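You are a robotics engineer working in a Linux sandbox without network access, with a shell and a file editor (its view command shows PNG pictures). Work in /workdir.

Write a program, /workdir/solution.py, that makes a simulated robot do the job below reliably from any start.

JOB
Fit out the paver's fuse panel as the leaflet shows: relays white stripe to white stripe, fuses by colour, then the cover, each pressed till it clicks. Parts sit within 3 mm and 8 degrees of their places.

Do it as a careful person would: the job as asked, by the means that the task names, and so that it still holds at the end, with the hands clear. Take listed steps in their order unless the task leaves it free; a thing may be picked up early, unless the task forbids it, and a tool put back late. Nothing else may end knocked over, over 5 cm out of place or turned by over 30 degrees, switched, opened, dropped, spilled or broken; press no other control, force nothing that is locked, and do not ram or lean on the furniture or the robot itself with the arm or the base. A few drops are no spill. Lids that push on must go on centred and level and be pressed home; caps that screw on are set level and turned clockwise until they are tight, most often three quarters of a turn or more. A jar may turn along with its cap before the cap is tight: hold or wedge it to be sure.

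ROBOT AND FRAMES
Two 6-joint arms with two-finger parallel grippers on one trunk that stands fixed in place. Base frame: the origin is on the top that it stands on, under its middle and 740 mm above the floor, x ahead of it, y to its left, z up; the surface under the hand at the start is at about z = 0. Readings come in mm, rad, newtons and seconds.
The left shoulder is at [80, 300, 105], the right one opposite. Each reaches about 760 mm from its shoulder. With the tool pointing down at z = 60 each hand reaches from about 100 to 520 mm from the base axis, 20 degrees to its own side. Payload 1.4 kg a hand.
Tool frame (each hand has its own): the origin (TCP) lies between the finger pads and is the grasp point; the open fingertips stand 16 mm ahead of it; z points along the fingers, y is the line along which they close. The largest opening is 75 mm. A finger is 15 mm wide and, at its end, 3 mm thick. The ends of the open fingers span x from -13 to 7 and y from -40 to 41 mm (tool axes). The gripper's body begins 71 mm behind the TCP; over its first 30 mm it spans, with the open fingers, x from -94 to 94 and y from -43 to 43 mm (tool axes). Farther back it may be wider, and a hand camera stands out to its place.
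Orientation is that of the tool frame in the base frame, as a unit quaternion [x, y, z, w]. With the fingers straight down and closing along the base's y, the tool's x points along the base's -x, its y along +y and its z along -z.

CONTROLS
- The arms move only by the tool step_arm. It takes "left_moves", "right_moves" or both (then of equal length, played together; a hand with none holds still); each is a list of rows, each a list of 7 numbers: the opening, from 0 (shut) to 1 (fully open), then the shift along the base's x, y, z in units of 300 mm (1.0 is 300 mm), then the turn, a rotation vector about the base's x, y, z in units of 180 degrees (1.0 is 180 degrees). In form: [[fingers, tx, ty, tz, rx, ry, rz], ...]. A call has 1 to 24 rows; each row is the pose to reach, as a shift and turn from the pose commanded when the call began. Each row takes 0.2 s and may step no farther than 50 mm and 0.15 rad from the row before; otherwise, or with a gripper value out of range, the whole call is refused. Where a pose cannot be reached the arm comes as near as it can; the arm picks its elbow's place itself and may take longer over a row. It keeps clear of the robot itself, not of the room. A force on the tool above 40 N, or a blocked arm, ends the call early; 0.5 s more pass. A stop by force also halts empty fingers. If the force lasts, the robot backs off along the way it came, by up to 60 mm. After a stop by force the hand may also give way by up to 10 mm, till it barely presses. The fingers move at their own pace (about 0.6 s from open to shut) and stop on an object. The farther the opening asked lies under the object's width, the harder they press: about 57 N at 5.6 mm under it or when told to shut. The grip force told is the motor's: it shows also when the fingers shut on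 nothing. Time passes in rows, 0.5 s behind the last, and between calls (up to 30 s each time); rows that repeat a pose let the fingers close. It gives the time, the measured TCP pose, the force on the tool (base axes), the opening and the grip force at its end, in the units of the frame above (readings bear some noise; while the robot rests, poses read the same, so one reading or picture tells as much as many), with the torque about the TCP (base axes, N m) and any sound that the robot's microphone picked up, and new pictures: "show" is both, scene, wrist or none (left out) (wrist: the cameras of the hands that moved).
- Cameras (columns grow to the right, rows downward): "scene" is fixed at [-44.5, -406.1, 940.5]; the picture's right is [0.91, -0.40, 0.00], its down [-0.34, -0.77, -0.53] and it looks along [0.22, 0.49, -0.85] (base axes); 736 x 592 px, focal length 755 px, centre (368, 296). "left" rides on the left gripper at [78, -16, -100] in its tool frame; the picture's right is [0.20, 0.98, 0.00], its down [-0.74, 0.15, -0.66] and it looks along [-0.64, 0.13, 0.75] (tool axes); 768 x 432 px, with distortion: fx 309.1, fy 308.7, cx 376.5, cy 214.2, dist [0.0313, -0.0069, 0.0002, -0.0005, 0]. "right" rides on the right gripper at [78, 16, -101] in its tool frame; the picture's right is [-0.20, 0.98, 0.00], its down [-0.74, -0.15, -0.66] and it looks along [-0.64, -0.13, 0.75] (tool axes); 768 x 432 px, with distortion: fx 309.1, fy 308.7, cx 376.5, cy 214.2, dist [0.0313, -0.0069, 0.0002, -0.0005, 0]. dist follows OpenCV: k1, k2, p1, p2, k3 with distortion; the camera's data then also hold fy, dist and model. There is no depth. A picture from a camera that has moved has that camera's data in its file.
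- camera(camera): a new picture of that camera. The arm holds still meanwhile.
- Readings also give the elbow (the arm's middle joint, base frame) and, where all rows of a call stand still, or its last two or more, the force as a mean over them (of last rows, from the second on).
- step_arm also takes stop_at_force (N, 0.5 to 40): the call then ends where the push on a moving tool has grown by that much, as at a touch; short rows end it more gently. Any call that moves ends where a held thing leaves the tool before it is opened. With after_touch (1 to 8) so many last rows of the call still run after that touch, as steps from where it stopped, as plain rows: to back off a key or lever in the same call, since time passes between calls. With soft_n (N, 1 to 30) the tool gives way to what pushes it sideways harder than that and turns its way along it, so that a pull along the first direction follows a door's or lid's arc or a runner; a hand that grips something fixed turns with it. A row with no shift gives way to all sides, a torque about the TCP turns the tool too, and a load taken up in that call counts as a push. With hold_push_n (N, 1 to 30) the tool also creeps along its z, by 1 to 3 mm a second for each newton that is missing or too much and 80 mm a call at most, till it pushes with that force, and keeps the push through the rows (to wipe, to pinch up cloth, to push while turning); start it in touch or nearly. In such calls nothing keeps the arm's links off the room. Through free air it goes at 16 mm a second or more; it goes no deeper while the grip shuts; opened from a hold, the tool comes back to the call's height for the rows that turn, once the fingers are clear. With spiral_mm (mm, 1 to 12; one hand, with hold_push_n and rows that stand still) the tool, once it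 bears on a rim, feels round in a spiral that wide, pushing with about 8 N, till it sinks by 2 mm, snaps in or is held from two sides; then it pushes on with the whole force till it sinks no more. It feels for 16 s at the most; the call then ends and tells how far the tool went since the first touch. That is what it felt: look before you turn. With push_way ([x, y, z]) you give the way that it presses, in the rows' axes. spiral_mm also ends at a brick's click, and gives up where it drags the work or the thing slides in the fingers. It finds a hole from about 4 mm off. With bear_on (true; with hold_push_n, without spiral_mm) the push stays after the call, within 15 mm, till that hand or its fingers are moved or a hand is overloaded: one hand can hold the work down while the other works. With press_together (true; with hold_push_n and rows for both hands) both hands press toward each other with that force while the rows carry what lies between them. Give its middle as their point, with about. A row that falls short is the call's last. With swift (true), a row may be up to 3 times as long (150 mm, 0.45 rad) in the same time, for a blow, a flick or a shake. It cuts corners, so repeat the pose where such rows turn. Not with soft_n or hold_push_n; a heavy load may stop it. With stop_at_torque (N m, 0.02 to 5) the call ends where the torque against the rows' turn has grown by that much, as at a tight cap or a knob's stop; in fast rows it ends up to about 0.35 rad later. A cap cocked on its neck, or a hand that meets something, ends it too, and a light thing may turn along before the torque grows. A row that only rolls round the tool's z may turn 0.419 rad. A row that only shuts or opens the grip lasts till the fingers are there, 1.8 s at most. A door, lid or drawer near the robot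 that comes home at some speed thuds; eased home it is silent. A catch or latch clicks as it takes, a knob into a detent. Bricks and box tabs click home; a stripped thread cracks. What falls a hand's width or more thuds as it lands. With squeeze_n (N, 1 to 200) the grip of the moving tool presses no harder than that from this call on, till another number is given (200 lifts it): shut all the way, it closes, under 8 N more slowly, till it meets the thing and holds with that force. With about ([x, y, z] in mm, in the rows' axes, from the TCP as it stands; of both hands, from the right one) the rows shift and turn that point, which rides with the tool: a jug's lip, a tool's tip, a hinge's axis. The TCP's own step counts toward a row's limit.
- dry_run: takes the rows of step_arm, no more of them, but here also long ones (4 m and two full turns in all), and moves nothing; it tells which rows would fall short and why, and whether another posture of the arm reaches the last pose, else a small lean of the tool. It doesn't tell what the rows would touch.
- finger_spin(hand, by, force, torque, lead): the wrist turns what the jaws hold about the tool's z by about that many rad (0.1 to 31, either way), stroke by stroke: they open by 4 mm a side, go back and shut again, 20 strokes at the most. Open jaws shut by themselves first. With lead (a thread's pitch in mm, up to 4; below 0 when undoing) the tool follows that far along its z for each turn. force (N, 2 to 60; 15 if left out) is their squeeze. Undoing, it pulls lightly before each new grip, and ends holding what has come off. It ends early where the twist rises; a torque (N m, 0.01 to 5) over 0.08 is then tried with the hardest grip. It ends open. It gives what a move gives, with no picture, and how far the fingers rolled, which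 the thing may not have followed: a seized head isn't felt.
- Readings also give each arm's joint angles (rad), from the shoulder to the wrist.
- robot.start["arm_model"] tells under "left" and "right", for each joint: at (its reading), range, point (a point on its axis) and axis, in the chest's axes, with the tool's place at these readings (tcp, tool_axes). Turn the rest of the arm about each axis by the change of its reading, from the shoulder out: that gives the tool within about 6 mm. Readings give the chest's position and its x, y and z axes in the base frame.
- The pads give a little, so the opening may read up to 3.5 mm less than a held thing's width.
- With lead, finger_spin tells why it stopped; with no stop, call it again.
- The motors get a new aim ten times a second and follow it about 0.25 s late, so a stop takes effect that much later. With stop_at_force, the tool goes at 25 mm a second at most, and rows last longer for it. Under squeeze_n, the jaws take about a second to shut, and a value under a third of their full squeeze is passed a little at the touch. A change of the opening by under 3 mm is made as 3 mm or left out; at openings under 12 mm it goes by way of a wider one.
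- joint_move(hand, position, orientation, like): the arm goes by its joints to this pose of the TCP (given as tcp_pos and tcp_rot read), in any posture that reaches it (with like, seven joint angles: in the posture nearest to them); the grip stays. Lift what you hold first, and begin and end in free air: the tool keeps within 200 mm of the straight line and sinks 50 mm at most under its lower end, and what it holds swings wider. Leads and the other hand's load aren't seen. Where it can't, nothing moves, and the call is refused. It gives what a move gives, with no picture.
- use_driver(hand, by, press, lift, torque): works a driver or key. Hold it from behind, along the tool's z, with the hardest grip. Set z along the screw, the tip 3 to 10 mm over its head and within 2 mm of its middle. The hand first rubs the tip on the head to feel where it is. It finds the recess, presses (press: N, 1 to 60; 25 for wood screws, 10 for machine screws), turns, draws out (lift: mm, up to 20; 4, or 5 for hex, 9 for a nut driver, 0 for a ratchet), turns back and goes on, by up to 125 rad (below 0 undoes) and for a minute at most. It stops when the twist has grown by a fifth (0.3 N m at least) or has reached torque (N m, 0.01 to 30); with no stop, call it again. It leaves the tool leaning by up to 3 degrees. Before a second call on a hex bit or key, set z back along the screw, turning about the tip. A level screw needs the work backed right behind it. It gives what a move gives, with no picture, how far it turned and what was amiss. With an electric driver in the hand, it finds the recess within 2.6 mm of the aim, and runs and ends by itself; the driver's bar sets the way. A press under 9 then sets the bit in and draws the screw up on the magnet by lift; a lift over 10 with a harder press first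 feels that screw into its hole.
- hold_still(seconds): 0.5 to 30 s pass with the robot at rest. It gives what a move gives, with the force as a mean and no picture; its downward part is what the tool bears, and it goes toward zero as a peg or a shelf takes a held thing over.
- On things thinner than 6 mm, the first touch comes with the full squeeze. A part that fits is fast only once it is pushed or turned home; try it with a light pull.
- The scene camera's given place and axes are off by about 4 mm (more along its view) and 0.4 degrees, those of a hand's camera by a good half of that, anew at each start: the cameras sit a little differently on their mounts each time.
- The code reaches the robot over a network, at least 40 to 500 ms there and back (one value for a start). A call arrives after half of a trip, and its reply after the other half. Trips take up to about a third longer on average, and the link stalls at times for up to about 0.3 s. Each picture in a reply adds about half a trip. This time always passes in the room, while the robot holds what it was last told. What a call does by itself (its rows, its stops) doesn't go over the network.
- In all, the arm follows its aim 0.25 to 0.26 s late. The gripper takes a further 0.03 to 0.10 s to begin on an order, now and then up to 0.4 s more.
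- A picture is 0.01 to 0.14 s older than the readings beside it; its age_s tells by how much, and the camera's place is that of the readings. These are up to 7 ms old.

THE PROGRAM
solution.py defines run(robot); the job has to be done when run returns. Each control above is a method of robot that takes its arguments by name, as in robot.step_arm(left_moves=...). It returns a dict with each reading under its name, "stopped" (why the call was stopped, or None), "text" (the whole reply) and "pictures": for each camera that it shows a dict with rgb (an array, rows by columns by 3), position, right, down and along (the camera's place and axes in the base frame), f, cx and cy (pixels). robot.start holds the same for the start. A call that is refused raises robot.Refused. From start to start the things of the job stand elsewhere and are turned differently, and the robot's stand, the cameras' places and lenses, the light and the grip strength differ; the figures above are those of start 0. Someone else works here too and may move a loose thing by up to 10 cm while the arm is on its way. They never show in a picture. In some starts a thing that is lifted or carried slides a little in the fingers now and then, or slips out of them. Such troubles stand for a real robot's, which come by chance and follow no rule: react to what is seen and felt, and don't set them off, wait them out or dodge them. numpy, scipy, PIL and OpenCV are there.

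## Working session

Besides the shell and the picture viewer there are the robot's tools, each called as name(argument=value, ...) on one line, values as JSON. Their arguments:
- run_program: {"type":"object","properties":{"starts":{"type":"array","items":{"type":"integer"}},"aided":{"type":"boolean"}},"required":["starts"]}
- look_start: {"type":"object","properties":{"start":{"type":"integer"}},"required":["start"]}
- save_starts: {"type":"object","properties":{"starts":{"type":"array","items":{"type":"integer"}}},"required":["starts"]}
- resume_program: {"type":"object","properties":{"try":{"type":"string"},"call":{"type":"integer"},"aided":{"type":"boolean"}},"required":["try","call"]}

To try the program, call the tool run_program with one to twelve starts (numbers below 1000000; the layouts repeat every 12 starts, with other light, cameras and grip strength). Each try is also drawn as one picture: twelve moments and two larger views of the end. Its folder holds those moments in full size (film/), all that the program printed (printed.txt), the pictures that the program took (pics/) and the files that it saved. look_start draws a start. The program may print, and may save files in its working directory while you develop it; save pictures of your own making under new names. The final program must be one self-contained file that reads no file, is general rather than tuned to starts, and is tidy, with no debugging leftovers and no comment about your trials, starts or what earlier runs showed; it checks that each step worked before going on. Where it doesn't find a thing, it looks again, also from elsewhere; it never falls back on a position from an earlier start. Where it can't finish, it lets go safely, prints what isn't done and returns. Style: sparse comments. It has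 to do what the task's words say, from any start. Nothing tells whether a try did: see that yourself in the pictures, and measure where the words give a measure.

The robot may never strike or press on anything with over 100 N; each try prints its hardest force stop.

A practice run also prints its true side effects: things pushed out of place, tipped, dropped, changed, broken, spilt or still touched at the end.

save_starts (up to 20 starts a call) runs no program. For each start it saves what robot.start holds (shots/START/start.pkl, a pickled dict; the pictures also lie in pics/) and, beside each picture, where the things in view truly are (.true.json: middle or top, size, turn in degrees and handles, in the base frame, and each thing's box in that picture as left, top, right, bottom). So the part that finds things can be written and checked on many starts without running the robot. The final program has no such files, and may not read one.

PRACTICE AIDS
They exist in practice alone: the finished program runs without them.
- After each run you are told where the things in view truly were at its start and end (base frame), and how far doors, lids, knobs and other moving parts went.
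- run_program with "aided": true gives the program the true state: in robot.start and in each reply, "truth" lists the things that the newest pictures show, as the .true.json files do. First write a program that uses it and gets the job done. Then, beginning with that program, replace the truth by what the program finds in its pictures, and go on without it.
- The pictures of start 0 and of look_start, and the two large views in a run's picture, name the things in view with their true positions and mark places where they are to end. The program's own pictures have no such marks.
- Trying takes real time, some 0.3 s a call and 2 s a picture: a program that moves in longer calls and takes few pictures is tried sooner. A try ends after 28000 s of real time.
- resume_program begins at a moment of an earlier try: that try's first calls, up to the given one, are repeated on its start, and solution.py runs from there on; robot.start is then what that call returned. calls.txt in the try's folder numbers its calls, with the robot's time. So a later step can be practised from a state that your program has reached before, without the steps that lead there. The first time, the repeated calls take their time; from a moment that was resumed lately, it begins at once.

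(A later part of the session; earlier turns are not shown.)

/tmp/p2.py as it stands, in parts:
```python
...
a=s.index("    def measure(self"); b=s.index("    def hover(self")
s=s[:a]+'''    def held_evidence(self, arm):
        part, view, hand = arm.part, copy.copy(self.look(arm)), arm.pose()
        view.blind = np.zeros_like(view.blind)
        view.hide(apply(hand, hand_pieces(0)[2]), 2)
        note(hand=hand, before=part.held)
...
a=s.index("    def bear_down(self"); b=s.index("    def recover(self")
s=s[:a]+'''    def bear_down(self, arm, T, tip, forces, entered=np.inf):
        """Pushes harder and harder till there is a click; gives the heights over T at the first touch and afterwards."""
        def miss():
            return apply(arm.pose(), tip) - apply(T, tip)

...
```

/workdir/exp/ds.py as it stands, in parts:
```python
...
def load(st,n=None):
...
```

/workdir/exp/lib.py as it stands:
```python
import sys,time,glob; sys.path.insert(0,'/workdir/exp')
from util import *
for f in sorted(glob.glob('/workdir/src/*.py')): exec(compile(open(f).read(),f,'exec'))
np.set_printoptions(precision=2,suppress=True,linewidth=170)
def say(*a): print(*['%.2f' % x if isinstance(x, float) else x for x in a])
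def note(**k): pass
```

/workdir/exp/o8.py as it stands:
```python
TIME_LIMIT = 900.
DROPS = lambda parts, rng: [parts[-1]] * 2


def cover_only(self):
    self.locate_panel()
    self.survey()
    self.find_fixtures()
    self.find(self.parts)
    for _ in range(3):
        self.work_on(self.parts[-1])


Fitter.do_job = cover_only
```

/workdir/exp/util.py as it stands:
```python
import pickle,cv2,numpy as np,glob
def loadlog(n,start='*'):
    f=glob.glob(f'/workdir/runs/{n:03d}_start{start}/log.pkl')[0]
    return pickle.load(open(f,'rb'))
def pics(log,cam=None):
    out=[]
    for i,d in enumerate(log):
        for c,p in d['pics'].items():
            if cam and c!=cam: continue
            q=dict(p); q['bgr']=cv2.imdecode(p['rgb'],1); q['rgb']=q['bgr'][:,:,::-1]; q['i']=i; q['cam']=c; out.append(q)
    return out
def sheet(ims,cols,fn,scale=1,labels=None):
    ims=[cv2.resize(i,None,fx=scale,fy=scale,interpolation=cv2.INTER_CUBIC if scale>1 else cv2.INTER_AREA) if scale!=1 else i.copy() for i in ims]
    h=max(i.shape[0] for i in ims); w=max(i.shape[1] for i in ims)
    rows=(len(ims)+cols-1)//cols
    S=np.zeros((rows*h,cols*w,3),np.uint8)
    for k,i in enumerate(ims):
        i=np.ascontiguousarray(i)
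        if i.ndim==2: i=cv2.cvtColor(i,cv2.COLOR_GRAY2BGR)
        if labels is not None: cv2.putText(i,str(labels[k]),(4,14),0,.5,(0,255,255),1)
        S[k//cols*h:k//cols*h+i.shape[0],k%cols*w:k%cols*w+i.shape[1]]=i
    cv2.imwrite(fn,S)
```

```bash
cd /workdir; export OMP_NUM_THREADS=1 OPENBLAS_NUM_THREADS=1; for d in runs/034_*; do echo "--- $d"; awk '/DROP/{f=1} f' $d/say.txt | grep -E "==|DROP|askew|bar dark|^[a-zA-Z]|STOPPED|REFUSED|inserted" | grep -v "^Not" | cut -c1-125 | awk '/askew/{n++; if(n>2) next} !/askew/{n=0} {print}' | head -22; done; cat > /tmp/dp.py <<'E'
exec(open('/workdir/exp/lib.py').read())
ims=[];lab=[]
for d in sorted(glob.glob('runs/%03d_*'%int(sys.argv[1]))):
    L=pickle.load(open(d+'/log.pkl','rb'))
    for k,e in enumerate(L):
        if e['call'][1].get('show')=='both':
            t=[t for t in e.get('truth',[]) if 'cover' in t['name']]
            print(d[-3:],k,[{a:b for a,b in x.items() if a in('centre','yaw','tilt','size')} for x in t])
            im=cv2.imdecode(e['pics']['scene']['rgb'],1); ims.append(cv2.resize(im,(420,338))); lab.append(d[-3:]+' %d'%k)
sheet(ims,4,'v/a.png',1,lab)
E
python /tmp/dp.py 34
```

```text
--- runs/034_start120
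[109] DROP cover [12. 78. 84.] [-0.38  0.93 -0.02]
cover: dropped on purpose
[117] bar dark [41.46 57.18 36.  ] 57.49 [0.2  0.75 0.89] 2
[117] bar dark [-17.27  25.29  36.  ] 57.66 [0.33 0.5  0.43] 1
[117] bar dark [12.61 -5.43 36.  ] 78.23 [0.18 0.62 0.93] 1
[117] bar dark [ 43.34 -50.54  36.  ] 124.29 [0.05 0.84 0.93] 1
[117] bar dark [77.47 96.9  36.  ] 29.61 [0.14 0.42 0.86] 1
[117] bar dark [-25.85 -86.92  36.  ] 120.80 [0.06 0.59 0.62] 2
[119] bar dark [39.25 53.84 36.  ] 59.40 [0.19 0.75 0.81] 2
[119] bar dark [-19.11   3.62  36.  ] 16.95 [0.11 0.88 0.68] 3
[119] bar dark [ 37.77 -29.57  36.  ] 91.41 [0.09 0.81 0.84] 2
[119] bar dark [-118.18   38.63   36.  ] 139.63 [0.1  0.3  0.29] 3
[119] bar dark [74.94 44.78 36.  ] 34.96 [0.11 0.74 1.  ] 2
[119] bar dark [ 35.27 -48.5   36.  ] 123.47 [0.04 0.86 0.83] 3
[119] askew [ 5.3  71.15 71.42] [-0.01 -0.01  1.  ] [0.91 0.72 0.74] 3 1211
[119] askew [ 5.31 71.16 71.44] [-0.01 -0.01  1.  ] [0.91 0.72 0.74] 3 1211
[119] == cover take left 0.65 [ 5. 72. 67.] tilt 0 t=287
[129] == cover insert left 0.60 [ 0. -1. 60.] tilt 1 t=310
[150] inserted True 1.29 [-0.54 -2.19 -0.92  0.23 -0.27 -0.63]
--- runs/034_start121
[103] DROP cover [-3. -3. 90.] [-0.01  1.   -0.01]
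cover: dropped on purpose
[111] bar dark [116.16 -15.01  36.  ] 6.46 [0.67 1.   0.8 ] 2
[111] == cover take left 4.67 [116. -11.  31.] tilt 15 t=257
  [121] STOPPED stopped in row 6 (left hand): the held thing left the tool; the commanded pose is now the measured one
cover: the left arm stopped: stopped in row 6 (left hand): the held thing left the tool; the commanded pose is now the measur
[128] bar dark [119.2  -20.91  36.  ] 6.56 [0.58 1.   0.92] 2
[128] == cover take left 4.66 [114.  22.  41.] tilt 9 t=292
[141] == cover set_down left 3.02 [  1. 234.  51.] tilt 11 t=317
  [143] STOPPED stopped in row 9 (left hand): the held thing left the tool; the commanded pose is now the measured one
cover: the left arm stopped: stopped in row 9 (left hand): the held thing left the tool; the commanded pose is now the measur
[149] bar dark [31.81 55.32 36.  ] 164.83 [0.12 0.97 0.81] 2
[149] bar dark [  3.18 -12.14  36.  ] -0.08 [0.3  0.83 0.63] 2
[149] bar dark [45.42  7.46 36.  ] 81.21 [0.04 0.83 1.  ] 1
[149] bar dark [ 3.05 10.83 36.  ] -0.37 [0.34 0.83 0.65] 2
[149] bar dark [82.19 56.82 36.  ] 9.48 [0.38 0.89 0.79] 2
[149] == cover take left 1.35 [82. 58. 32.] tilt 0 t=336
[153] == cover take left 1.35 [83. 45. 32.] tilt 0 t=347
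[157] == cover take left 1.35 [84. 37. 32.] tilt 0 t=351
[169] == cover insert left 1.21 [ 0.  0. 60.] tilt 3 t=366
[171] DROP cover [73. 27. 53.] [-0.14  0.99  0.07]
cover: dropped on purpose
--- runs/034_start123
[141] DROP cover [-99. 126.  70.] [-0.85  0.53 -0.  ]
cover: dropped on purpose
[149] bar dark [-139.88  134.29   36.  ] 34.51 [0.44 0.73 0.71] 2
[149] bar dark [-31.03 -29.11  36.  ] 32.70 [0.21 0.64 0.41] 2
[149] bar dark [ -6.64 112.74  36.  ] 125.91 [0.15 0.51 0.43] 2
[149] bar dark [-28.65 -16.62  36.  ] 36.72 [0.23 0.7  0.38] 2
[149] bar dark [ 1.41 62.71 36.  ] 103.24 [0.06 0.56 0.38] 2
[149] bar dark [-36.08 145.22  36.  ] 158.05 [0.1  0.41 0.81] 2
[149] askew [-142.87  134.95   40.33] [-0.06  0.01  1.  ] [0.99 0.65 0.71] 2 98
[149] askew [-142.86  134.95   40.32] [-0.06  0.01  1.  ] [0.99 0.65 0.71] 2 98
[149] == cover take left 0.38 [-141.  134.   36.] tilt 0 t=338
[160] == cover insert left 0.29 [ 0. -2. 60.] tilt 3 t=361
[162] DROP cover [-52.  68.  79.] [-0.25  0.97 -0.02]
cover: dropped on purpose
[170] bar dark [-35.86  64.94  36.  ] 28.10 [0.14 0.97 0.93] 2
[170] bar dark [-97.27  71.72  36.  ] -1.71 [0.37 1.   0.65] 2
[170] bar dark [-97.67  60.38  36.  ] -1.95 [0.41 1.   0.58] 2
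[170] bar dark [ 3.4  29.79 36.  ] 0.13 [0.39 0.93 0.68] 2
[170] bar dark [-30.74  94.57  36.  ] 39.69 [0.07 0.93 1.  ] 2
[170] bar dark [-55.55  12.03  36.  ] 83.69 [0.11 0.9  0.62] 2
[170] == cover take left 1.35 [-98.  59.  32.] tilt 0 t=384
[174] == cover take left 1.38 [-92.  58.  32.] tilt 0 t=398
--- runs/034_start125
[134] DROP cover [-3. 70. 96.] [-0.58 -0.81 -0.02]
cover: dropped on purpose
[142] bar dark [-32.1   63.98  36.  ] 175.60 [0.18 0.83 0.71] 1
[142] bar dark [ 6.13 80.83 36.  ] 140.66 [0.32 0.89 0.64] 1
[142] bar dark [-31.57 105.92  36.  ] -5.60 [0.15 0.73 0.78] 2
[142] bar dark [-89.15   4.09  36.  ] 98.09 [0.09 0.7  0.51] 2
[142] askew [ 5.16 67.67 64.87] [0.05 0.07 1.  ] [0.58 0.64 0.64] 2 91
[142] askew [28.55 23.5  48.31] [ 0.46 -0.37  0.81] [0.35 0.79 0.74] 2 91
[142] == cover take right 0.06 [ 4. 66. 61.] tilt 0 t=351
[150] bar dark [10.65 53.64 36.  ] 140.73 [0.2  0.79 0.77] 2
[150] bar dark [ 14.02 105.23  36.  ] 141.20 [0.24 0.7  0.82] 2
[150] bar dark [-24.64  63.97  36.  ] 173.59 [0.11 0.82 0.78] 2
[150] bar dark [38.44 89.84 36.  ] 156.33 [0.14 0.78 0.77] 2
[150] bar dark [  33.47 -118.24   36.  ] 14.56 [0.12 0.64 1.  ] 1
[150] bar dark [ 30.77 -97.09  36.  ] 47.55 [0.11 0.49 1.  ] 1
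[150] askew [-0.06 72.52 70.66] [ 0.02 -0.01  1.  ] [0.8  0.69 0.78] 2 434
[150] askew [-0.01 72.53 70.7 ] [ 0.02 -0.01  1.  ] [0.8  0.69 0.78] 2 434
[150] == cover take right 0.10 [-1. 72. 67.] tilt 0 t=376
[158] bar dark [-26.85  28.65  36.  ] 140.52 [0.21 0.81 0.92] 2
[158] bar dark [-12.39   6.82  36.  ] 122.67 [0.11 0.68 0.92] 2
[158] bar dark [ 33.02 101.59  36.  ] 140.56 [0.21 0.81 0.82] 2
[158] bar dark [-25.72 -99.1   36.  ] 52.00 [0.13 0.58 0.67] 2
--- runs/034_start127
[101] DROP cover [30. 60. 89.] [-0.12  0.99 -0.01]
cover: dropped on purpose
[109] bar dark [33.13 -7.65 36.  ] 115.49 [0.07 0.92 1.  ] 1
[109] bar dark [-18.24  48.02  36.  ] 160.74 [0.13 0.8  0.56] 2
[109] bar dark [ 44.67 -71.52  36.  ] 77.87 [0.14 0.86 0.86] 1
[109] bar dark [  12.3  -110.83   36.  ] 45.85 [0.04 0.47 0.71] 2
[109] bar dark [91.64 75.34 36.  ] 179.78 [0.55 1.   0.83] 2
[109] == cover take left 2.49 [92. 74. 32.] tilt 0 t=245
[122] == cover insert left 1.39 [-0.  1. 60.] tilt 2 t=266
[126] DROP cover [-1.  1. 88.] [-0.01  1.    0.  ]
cover: dropped on purpose
[134] bar dark [22.34  3.2  36.  ] 169.96 [0.14 1.   0.82] 2
[134] bar dark [  33.67 -112.72   36.  ] 60.90 [0.02 0.72 0.76] 2
[134] bar dark [-65.05  32.05  36.  ] -0.34 [0.27 0.43 0.36] 1
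[134] bar dark [ 41.2  -58.96  36.  ] 101.08 [0.02 0.59 1.  ] 1
[134] bar dark [  1.23 -43.4   36.  ] -0.16 [0.29 1.   0.8 ] 2
[134] bar dark [ -23.55 -135.41   36.  ] 36.42 [0.11 0.39 0.6 ] 2
[136] bar dark [20.53  0.08 36.  ] 170.03 [0.14 1.   0.87] 3
[136] bar dark [ 40.96 -93.99  36.  ] 80.31 [0.04 0.59 1.  ] 1
[136] bar dark [  1.24 -38.7   36.  ] -0.12 [0.28 1.   0.86] 3
[136] bar dark [-68.26  25.08  36.  ] 179.28 [0.19 0.55 0.44] 3
[136] bar dark [   3.24 -147.39   36.  ] 36.73 [0.07 0.61 0.76] 2
--- runs/034_start128
[102] DROP cover [ 4. 14. 92.] [-0.04  1.   -0.01]
cover: dropped on purpose
[110] bar dark [71.86 39.89 36.  ] 177.30 [0.27 1.   0.64] 1
[110] bar dark [89.71 20.52 36.  ] 0.17 [0.35 1.   0.71] 2
[110] bar dark [ 89.84 -22.43  36.  ] -0.28 [0.28 1.   0.82] 2
[110] bar dark [-2.1  18.92 36.  ] -0.09 [0.3  0.98 0.64] 2
[110] bar dark [ 51.07 -34.21  36.  ] 79.80 [0.05 0.81 0.86] 2
[110] bar dark [ -2.24 -10.04  36.  ] 179.83 [0.35 0.92 0.64] 2
[110] == cover take left 4.66 [89. 90. 41.] tilt 14 t=253
[118] bar dark [95.24 21.82 36.  ] 173.71 [0.29 1.   0.64] 1
[118] bar dark [85.35 32.1  36.  ] 178.43 [0.35 1.   0.82] 2
[118] bar dark [ 62.24 -34.39  36.  ] 143.24 [0.08 0.99 0.81] 2
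[118] bar dark [85.01 20.75 36.  ] -1.58 [0.4  1.   0.82] 2
[118] bar dark [19.12 43.92 36.  ] 1.51 [0.16 0.94 0.49] 2
[118] bar dark [ 17.11 -36.54  36.  ] -179.85 [0.24 1.   0.43] 1
[118] == cover take left 3.09 [85. 22. 32.] tilt 0 t=277
[130] == cover insert left 0.49 [ -0. -13.  59.] tilt 1 t=297
[132] DROP cover [75. 27. 56.] [0.02 1.   0.01]
cover: dropped on purpose
[140] bar dark [93.6  11.03 36.  ] -179.63 [0.34 1.   1.  ] 2
[140] bar dark [86.9 13.1 36. ] 0.38 [0.4 1.  1. ] 2
[140] bar dark [ 93.82 -24.96  36.  ] 0.33 [0.27 1.   1.  ] 2
--- runs/034_start129
[99] DROP cover [ 13.  38. 179.] [ 0.04  0.99 -0.15]
cover: dropped on purpose
[106] bar dark [90.14 50.67 36.  ] -179.85 [0.27 0.96 0.9 ] 2
[106] bar dark [ 4.   48.83 36.  ] -1.41 [0.26 0.88 0.81] 2
[106] bar dark [90.11 26.38 36.  ] -0.03 [0.25 0.95 0.83] 2
[106] bar dark [102.09 -41.02  36.  ] 3.16 [0.21 0.96 0.79] 1
[106] bar dark [  1.55 112.06  36.  ] 91.34 [0.18 0.62 0.48] 2
[106] bar dark [43.25 14.9  36.  ] 86.76 [0.07 0.94 1.  ] 1
[108] bar dark [96.54 61.08 36.  ] -176.78 [0.25 0.84 0.93] 3
[108] bar dark [98.94 15.3  36.  ] 3.15 [0.27 1.   0.83] 3
[108] bar dark [100.78 -22.32  36.  ] 3.00 [0.27 1.   0.89] 2
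[108] bar dark [-1.6 60.4 36. ] -0.35 [0.29 0.82 0.81] 3
[108] bar dark [  1.8 105.8  36. ] 94.55 [0.09 0.69 0.66] 3
[108] bar dark [54.62 10.59 36.  ] 119.79 [0.07 1.   1.  ] 1
[176] bar dark [94.97 85.52 36.  ] -176.69 [0.14 0.69 0.8 ] 5
[176] bar dark [98.89 15.62 36.  ] 3.19 [0.22 1.   0.75] 5
[176] bar dark [101.31 -30.6   36.  ] 2.93 [0.18 0.87 0.68] 5
[176] bar dark [ 2.98 28.89 36.  ] -0.96 [0.23 0.91 0.68] 5
[176] bar dark [ -2.04 -44.27  36.  ] 0.21 [0.3  0.98 0.7 ] 5
[176] bar dark [ 46.83 100.42  36.  ] 92.00 [0.05 0.94 0.9 ] 5
[176] == cover take right 0.72 [ -2. -45.  32.] tilt 0 t=381
[242] bar dark [97.21 57.99 36.  ] -176.89 [0.17 0.81 0.64] 5
--- runs/034_start130
[135] DROP cover [-75.  59. 140.] [-0.56 -0.82 -0.1 ]
cover: dropped on purpose
[142] bar dark [-130.72   52.01   36.  ] -0.80 [0.39 0.71 0.57] 2
[142] bar dark [-34.21  -8.66  36.  ] 137.87 [0.13 0.84 0.64] 1
[142] bar dark [-33.38 -43.    36.  ] 93.34 [0.15 0.52 1.  ] 1
[142] bar dark [-41.71 -79.33  36.  ] 68.79 [0.14 0.71 1.  ] 1
[142] bar dark [-28.44  37.61  36.  ] 152.46 [0.16 0.83 0.82] 2
[142] bar dark [  1.06 -77.61  36.  ] 96.80 [0.13 0.47 1.  ] 1
[142] == cover take right 4.63 [-130.   96.   32.] tilt 0 t=383
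[150] bar dark [-138.69   69.43   36.  ] -0.90 [0.29 0.79 0.81] 2
[150] bar dark [-60.25  23.52  36.  ] 115.99 [0.08 0.87 0.48] 2
[150] bar dark [-95.84  56.57  36.  ] 142.61 [0.14 0.76 0.61] 1
[150] bar dark [-64.75 109.97  36.  ] 41.12 [0.14 0.67 0.71] 2
[150] bar dark [-198.24  215.32   36.  ] 37.70 [0.05 0.73 0.9 ] 2
[150] bar dark [-48.84 -31.09  36.  ] 89.18 [0.39 0.85 0.36] 1
[150] askew [-142.42   68.77   45.08] [-0.48  0.01  0.88] [1.01 0.7  0.85] 2 490
[150] askew [-142.42   68.78   45.07] [-0.48  0.01  0.88] [1.01 0.7  0.85] 2 490
[150] == cover take right 3.62 [-139.   68.   40.] tilt 28 t=412
cover: the right arm stopped: out of reach
[168] bar dark [-7.7  -2.22 36.  ] 156.34 [0.23 0.87 0.56] 2
[168] bar dark [-132.54   27.21   36.  ] 18.36 [0.17 1.   0.36] 1
[168] bar dark [-20.73  40.53  36.  ] 19.81 [0.16 0.86 0.81] 2
120 111 [{'centre': [337.0, 220.0, 54.0], 'size': [253.0, 59.0, 36.0], 'yaw': -32.0, 'tilt': 0}]
121 105 []
121 173 [{'centre': [407.0, 81.0, 26.0], 'size': [253.0, 59.0, 36.0], 'yaw': -88.0, 'tilt': 169}]
123 143 [{'centre': [405.0, 349.0, 23.0], 'size': [253.0, 59.0, 36.0], 'yaw': -101.0, 'tilt': 3}]
123 164 [{'centre': [389.0, 263.0, 27.0], 'size': [253.0, 59.0, 36.0], 'yaw': -134.0, 'tilt': 176}]
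125 136 [{'centre': [358.0, -105.0, 54.0], 'size': [253.0, 59.0, 36.0], 'yaw': -84.0, 'tilt': 0}]
127 103 [{'centre': [422.0, 123.0, 18.0], 'size': [253.0, 59.0, 36.0], 'yaw': -90.0, 'tilt': 180}]
127 128 [{'centre': [332.0, 47.0, 54.0], 'size': [253.0, 59.0, 36.0], 'yaw': 90.0, 'tilt': 180}]
128 104 [{'centre': [416.0, 70.0, 23.0], 'size': [253.0, 59.0, 36.0], 'yaw': 88.0, 'tilt': 170}]
128 134 [{'centre': [414.0, 65.0, 23.0], 'size': [253.0, 59.0, 36.0], 'yaw': 90.0, 'tilt': 170}]
129 101 [{'centre': [420.0, 15.0, 34.0], 'size': [253.0, 59.0, 36.0], 'yaw': 93.0, 'tilt': 123}]
130 137 [{'centre': [196.0, 18.0, 30.0], 'size': [253.0, 59.0, 36.0], 'yaw': -91.0, 'tilt': 29}]
130 207 [{'centre': [413.0, -63.0, 23.0], 'size': [253.0, 59.0, 36.0], 'yaw': -88.0, 'tilt': 170}]
```

View /workdir/v/a.png

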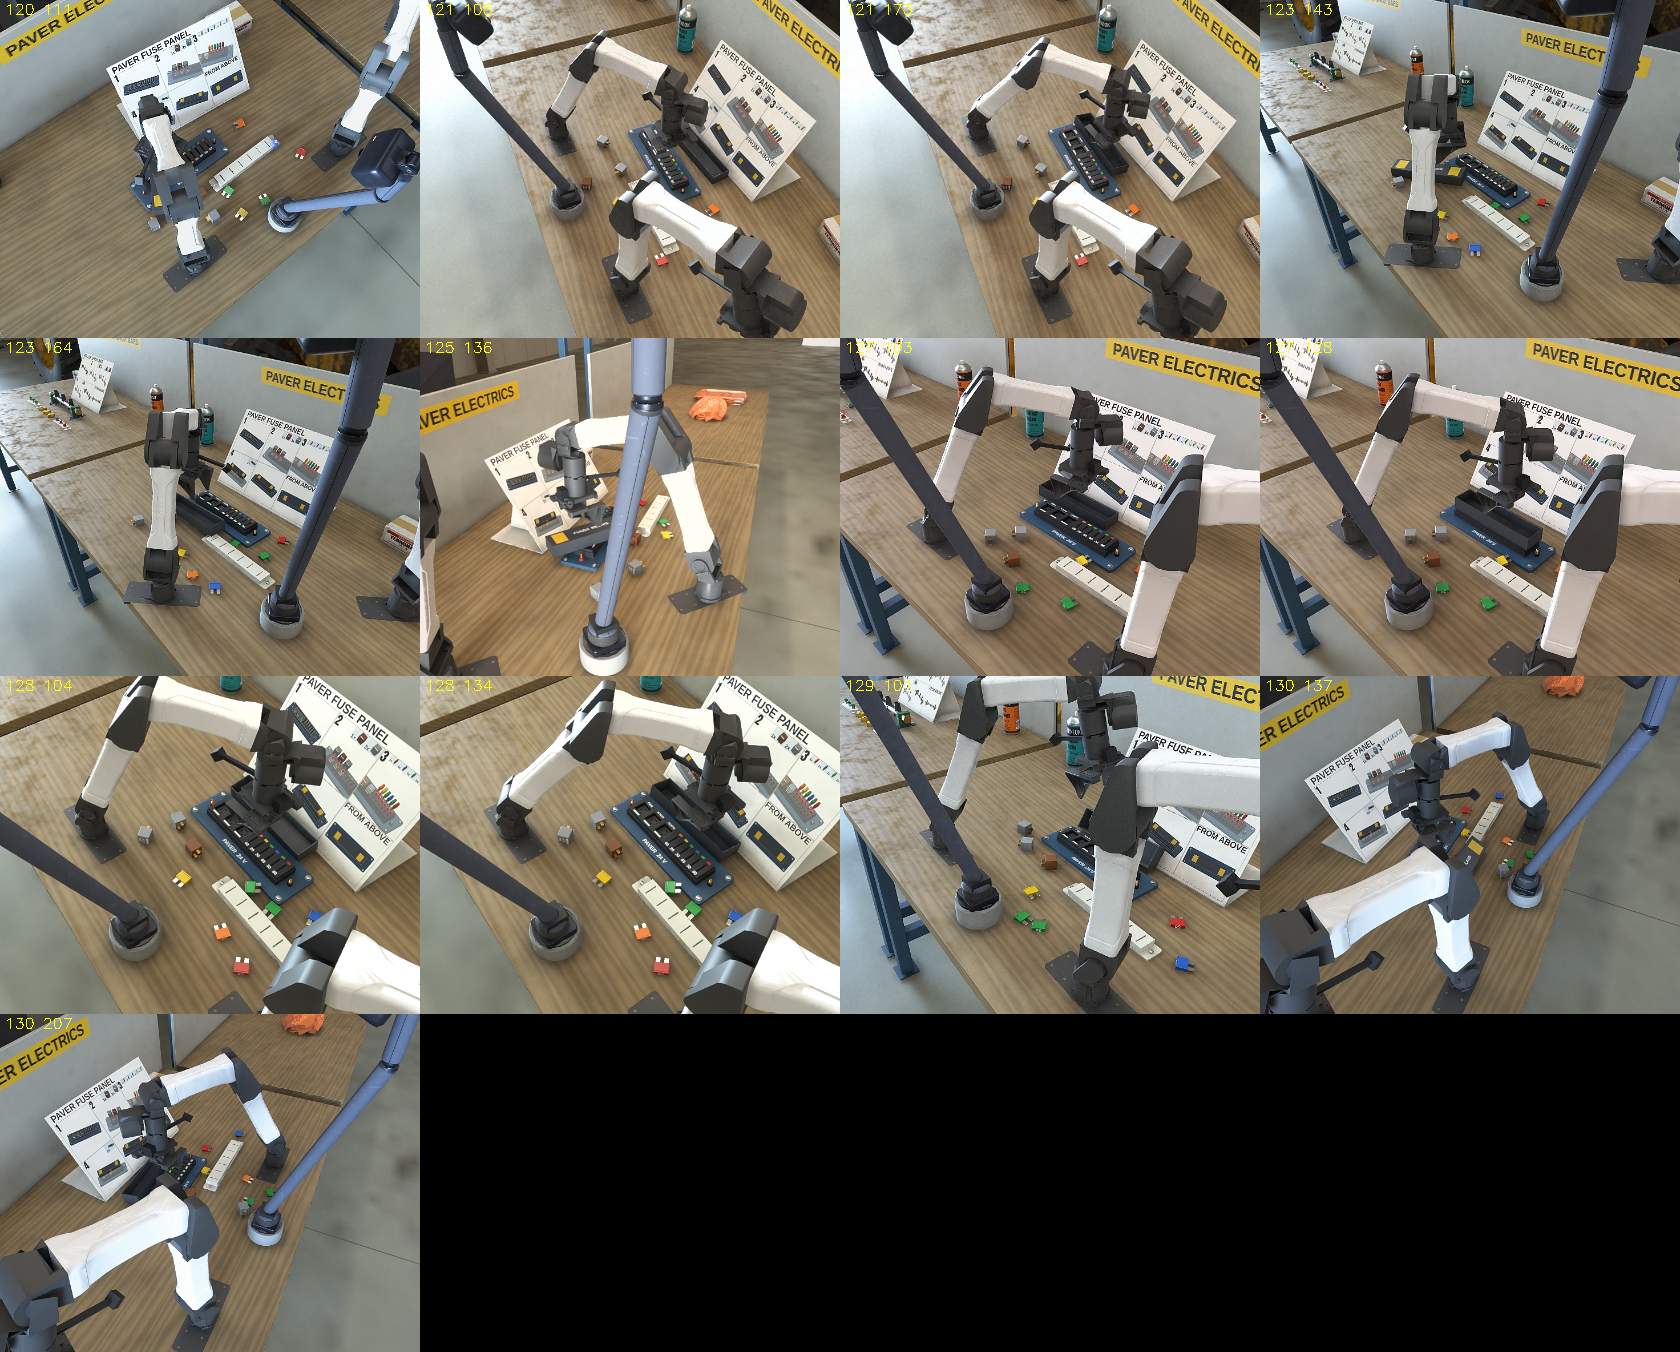

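```bash
cd /workdir
cat exp/rp.py; cat exp/util.py | head -40
```

```text
# python exp/rp.py solution run:start:call out.pkl : replays a log offline and saves the fitter's state
import sys,pickle,numpy as np
G={}; exec(open(sys.argv[1]).read(),G)
n,st,call=sys.argv[2].split(':')
import glob
log=pickle.load(open(glob.glob('runs/%03d_start%s/log.pkl'%(int(n),st))[0],'rb'))[:int(call)+1]
class Done(BaseException): pass
class Fake:
    class Refused(Exception): pass
    def __getattr__(s,n):
        def f(**k): raise Done
        return f
G['REC']=G['Recorder'](Fake(),log)
try: G['_run'](G['REC'])
except Done: pass
b=G['FITTER']
arms=[{k:v for k,v in a.__dict__.items() if k not in('robot','part','reply')} for a in b.arms]
views=[{k:(v if k!='arm' else v.name) for k,v in w.__dict__.items() if k in('rgb','pose','q','blind','screens','arm','K','dist','read','f','fy','cx','cy')} for w in b.views]
pickle.dump(dict(stand=b.stand,fixtures=b.fixtures,unseen=b.unseen,poses=[p.pose for p in b.parts],arms=arms),open(sys.argv[3],'wb'))
print([(p.name,p.fitted,None if p.pose is None else p.pose[:3].round(2)) for p in b.parts][4])
import pickle,cv2,numpy as np,glob
def loadlog(n,start='*'):
    f=glob.glob(f'/workdir/runs/{n:03d}_start{start}/log.pkl')[0]
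    return pickle.load(open(f,'rb'))
def pics(log,cam=None):
    out=[]
    for i,d in enumerate(log):
        for c,p in d['pics'].items():
            if cam and c!=cam: continue
            q=dict(p); q['bgr']=cv2.imdecode(p['rgb'],1); q['rgb']=q['bgr'][:,:,::-1]; q['i']=i; q['cam']=c; out.append(q)
    return out
def sheet(ims,cols,fn,scale=1,labels=None):
    ims=[cv2.resize(i,None,fx=scale,fy=scale,interpolation=cv2.INTER_CUBIC if scale>1 else cv2.INTER_AREA) if scale!=1 else i.copy() for i in ims]
    h=max(i.shape[0] for i in ims); w=max(i.shape[1] for i in ims)
    rows=(len(ims)+cols-1)//cols
    S=np.zeros((rows*h,cols*w,3),np.uint8)
    for k,i in enumerate(ims):
        i=np.ascontiguousarray(i)
        if i.ndim==2: i=cv2.cvtColor(i,cv2.COLOR_GRAY2BGR)
        if labels is not None: cv2.putText(i,str(labels[k]),(4,14),0,.5,(0,255,255),1)
        S[k//cols*h:k//cols*h+i.shape[0],k%cols*w:k%cols*w+i.shape[1]]=i
    cv2.imwrite(fn,S)
```

```bash
cd /workdir; ls; ls src; wc -l src/*.py; diff -r src src_ctx12 | head -300
```

```text
build.py
dev_tail.py
exp
pics
runs
shots
solution.py
src
src_ctx10
src_ctx11
src_ctx12
src_ctx3
src_ctx4
src_ctx5
src_ctx7
src_ctx9
start0
v
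a_geom.py
b_panel.py
c_arm.py
d_room.py
e_fit.py
f_parts.py
g_bench.py
h_find.py
i_plan.py
j_work.py
   167 src/a_geom.py
   176 src/b_panel.py
   292 src/c_arm.py
   120 src/d_room.py
   218 src/e_fit.py
   160 src/f_parts.py
   208 src/g_bench.py
   166 src/h_find.py
   315 src/i_plan.py
   373 src/j_work.py
  2195 total
diff -r src/f_parts.py src_ctx12/f_parts.py
18d17
< LABEL_Y = 96.8
20c19
<     ('yellow', 1.5, [e for y in (-LABEL_Y, LABEL_Y) for e in plate((-22, y - 17.2, 0), (22, y + 17.2, 0), 9., 1)])])
---
>     ('yellow', 1.5, [e for y in (-96.8, 96.8) for e in plate((-22, y - 17.2, 0), (22, y + 17.2, 0), 9., 1)])])
diff -r src/g_bench.py src_ctx12/g_bench.py
36,38c36
<         lost = [box(shift(*part.near[:2]), (-110, -110, 0), (110, 110, 100)) for part in self.parts
<                 if part.shape is COVER and part.pose is None and part.held is None and part.near is not None]
<         return Room([*self.boxes(), CLUTTER, *lost, *arm_boxes(self.other(arm))])
---
>         return Room([*self.boxes(), CLUTTER, *arm_boxes(self.other(arm))])
diff -r src/h_find.py src_ctx12/h_find.py
47c47
<         """The merit and pose of a long thing on the table, from the (paint, weight, half width, from, to) on it."""
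---
>         """A long flat thing on the table, from a pattern of (paint, weight, half width, from, to) on its top."""
70,90c70
<         return best
< 
<     def find_askew(self, near):
<         """The same for a cover that has fallen onto something, from the two labels on its top."""
<         levels, labels, best = np.arange(30., 115., 7.), [], (0., None)
<         for z, layer in zip(levels, self.chart({'yellow'}, levels)['yellow']):
<             layer = cv2.blur(layer, (9, 9))
<             i, j = np.nonzero((layer > .35) & (layer == cv2.dilate(layer, np.ones((15, 15)))))
<             labels += [point for point in np.c_[CHART_X[i], CHART_Y[j], np.full(len(i), z)] if norm(point - near) < 260]
<         seeds = np.array([frame(rz(heading(a - b) - 90) @ rx(90 - angle(a - b, UP)) @ ry(roll), (a + b) / 2)
<                           for a, b in itertools.combinations(labels, 2) if abs(norm(a - b) - 2 * LABEL_Y) < 12
<                           for roll in range(-45, 46, 15)])
<         views = self.witnesses(near + corners((-60, -60, 65), (60, 60, 65)), 5)
<         if len(seeds) and len(views) > 1:
<             evidence = [Evidence(view, COVER, 'dark', near + 30 * UP, 150) for view in views]
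<             for seed in best_seeds(evidence, seeds, 4, 4.):
<                 pose, _ = refine(evidence, seed, (3, 3, 3, 1.5, 6, 1.5), (3., 1.5, .7, .4), seed[:3, :3])
<                 say('askew', pose[:3, 3], pose[:3, 2], np.array(quality(evidence, pose)), len(views), len(seeds))
<                 if apart(COVER, pose, nearest_rest(COVER, pose)) > 4:
<                     best = max(best, (.95 * quality(evidence, pose)[0], pose), key=first)
<         return best
---
>         return best[1]
106c86
<         _, pose = self.find_bar(RACK, 'pale', [('pale', 2, 20, 0, 118), ('pale', -2, 40, 0, 150)])
---
>         pose = self.find_bar(RACK, 'pale', [('pale', 2, 20, 0, 118), ('pale', -2, 40, 0, 150)])
161,163c141
<                 fits = [self.find_bar(COVER, 'dark', [('yellow', 1, 20, 82, 112), ('dark', .5, 26, 0, 76)])]
<                 fits += [] if part.near is None else [self.find_askew(part.near)]
<                 part.pose = max(fits, key=first)[1]
---
>                 part.pose = self.find_bar(COVER, 'dark', [('yellow', 1, 20, 82, 112), ('dark', .5, 26, 0, 76)])
diff -r src/j_work.py src_ctx12/j_work.py
282c282
<         if arm.pose()[2, 3] < (130 if part and part.shape is COVER else 100):
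---
>         if arm.pose()[2, 3] < 100:
```

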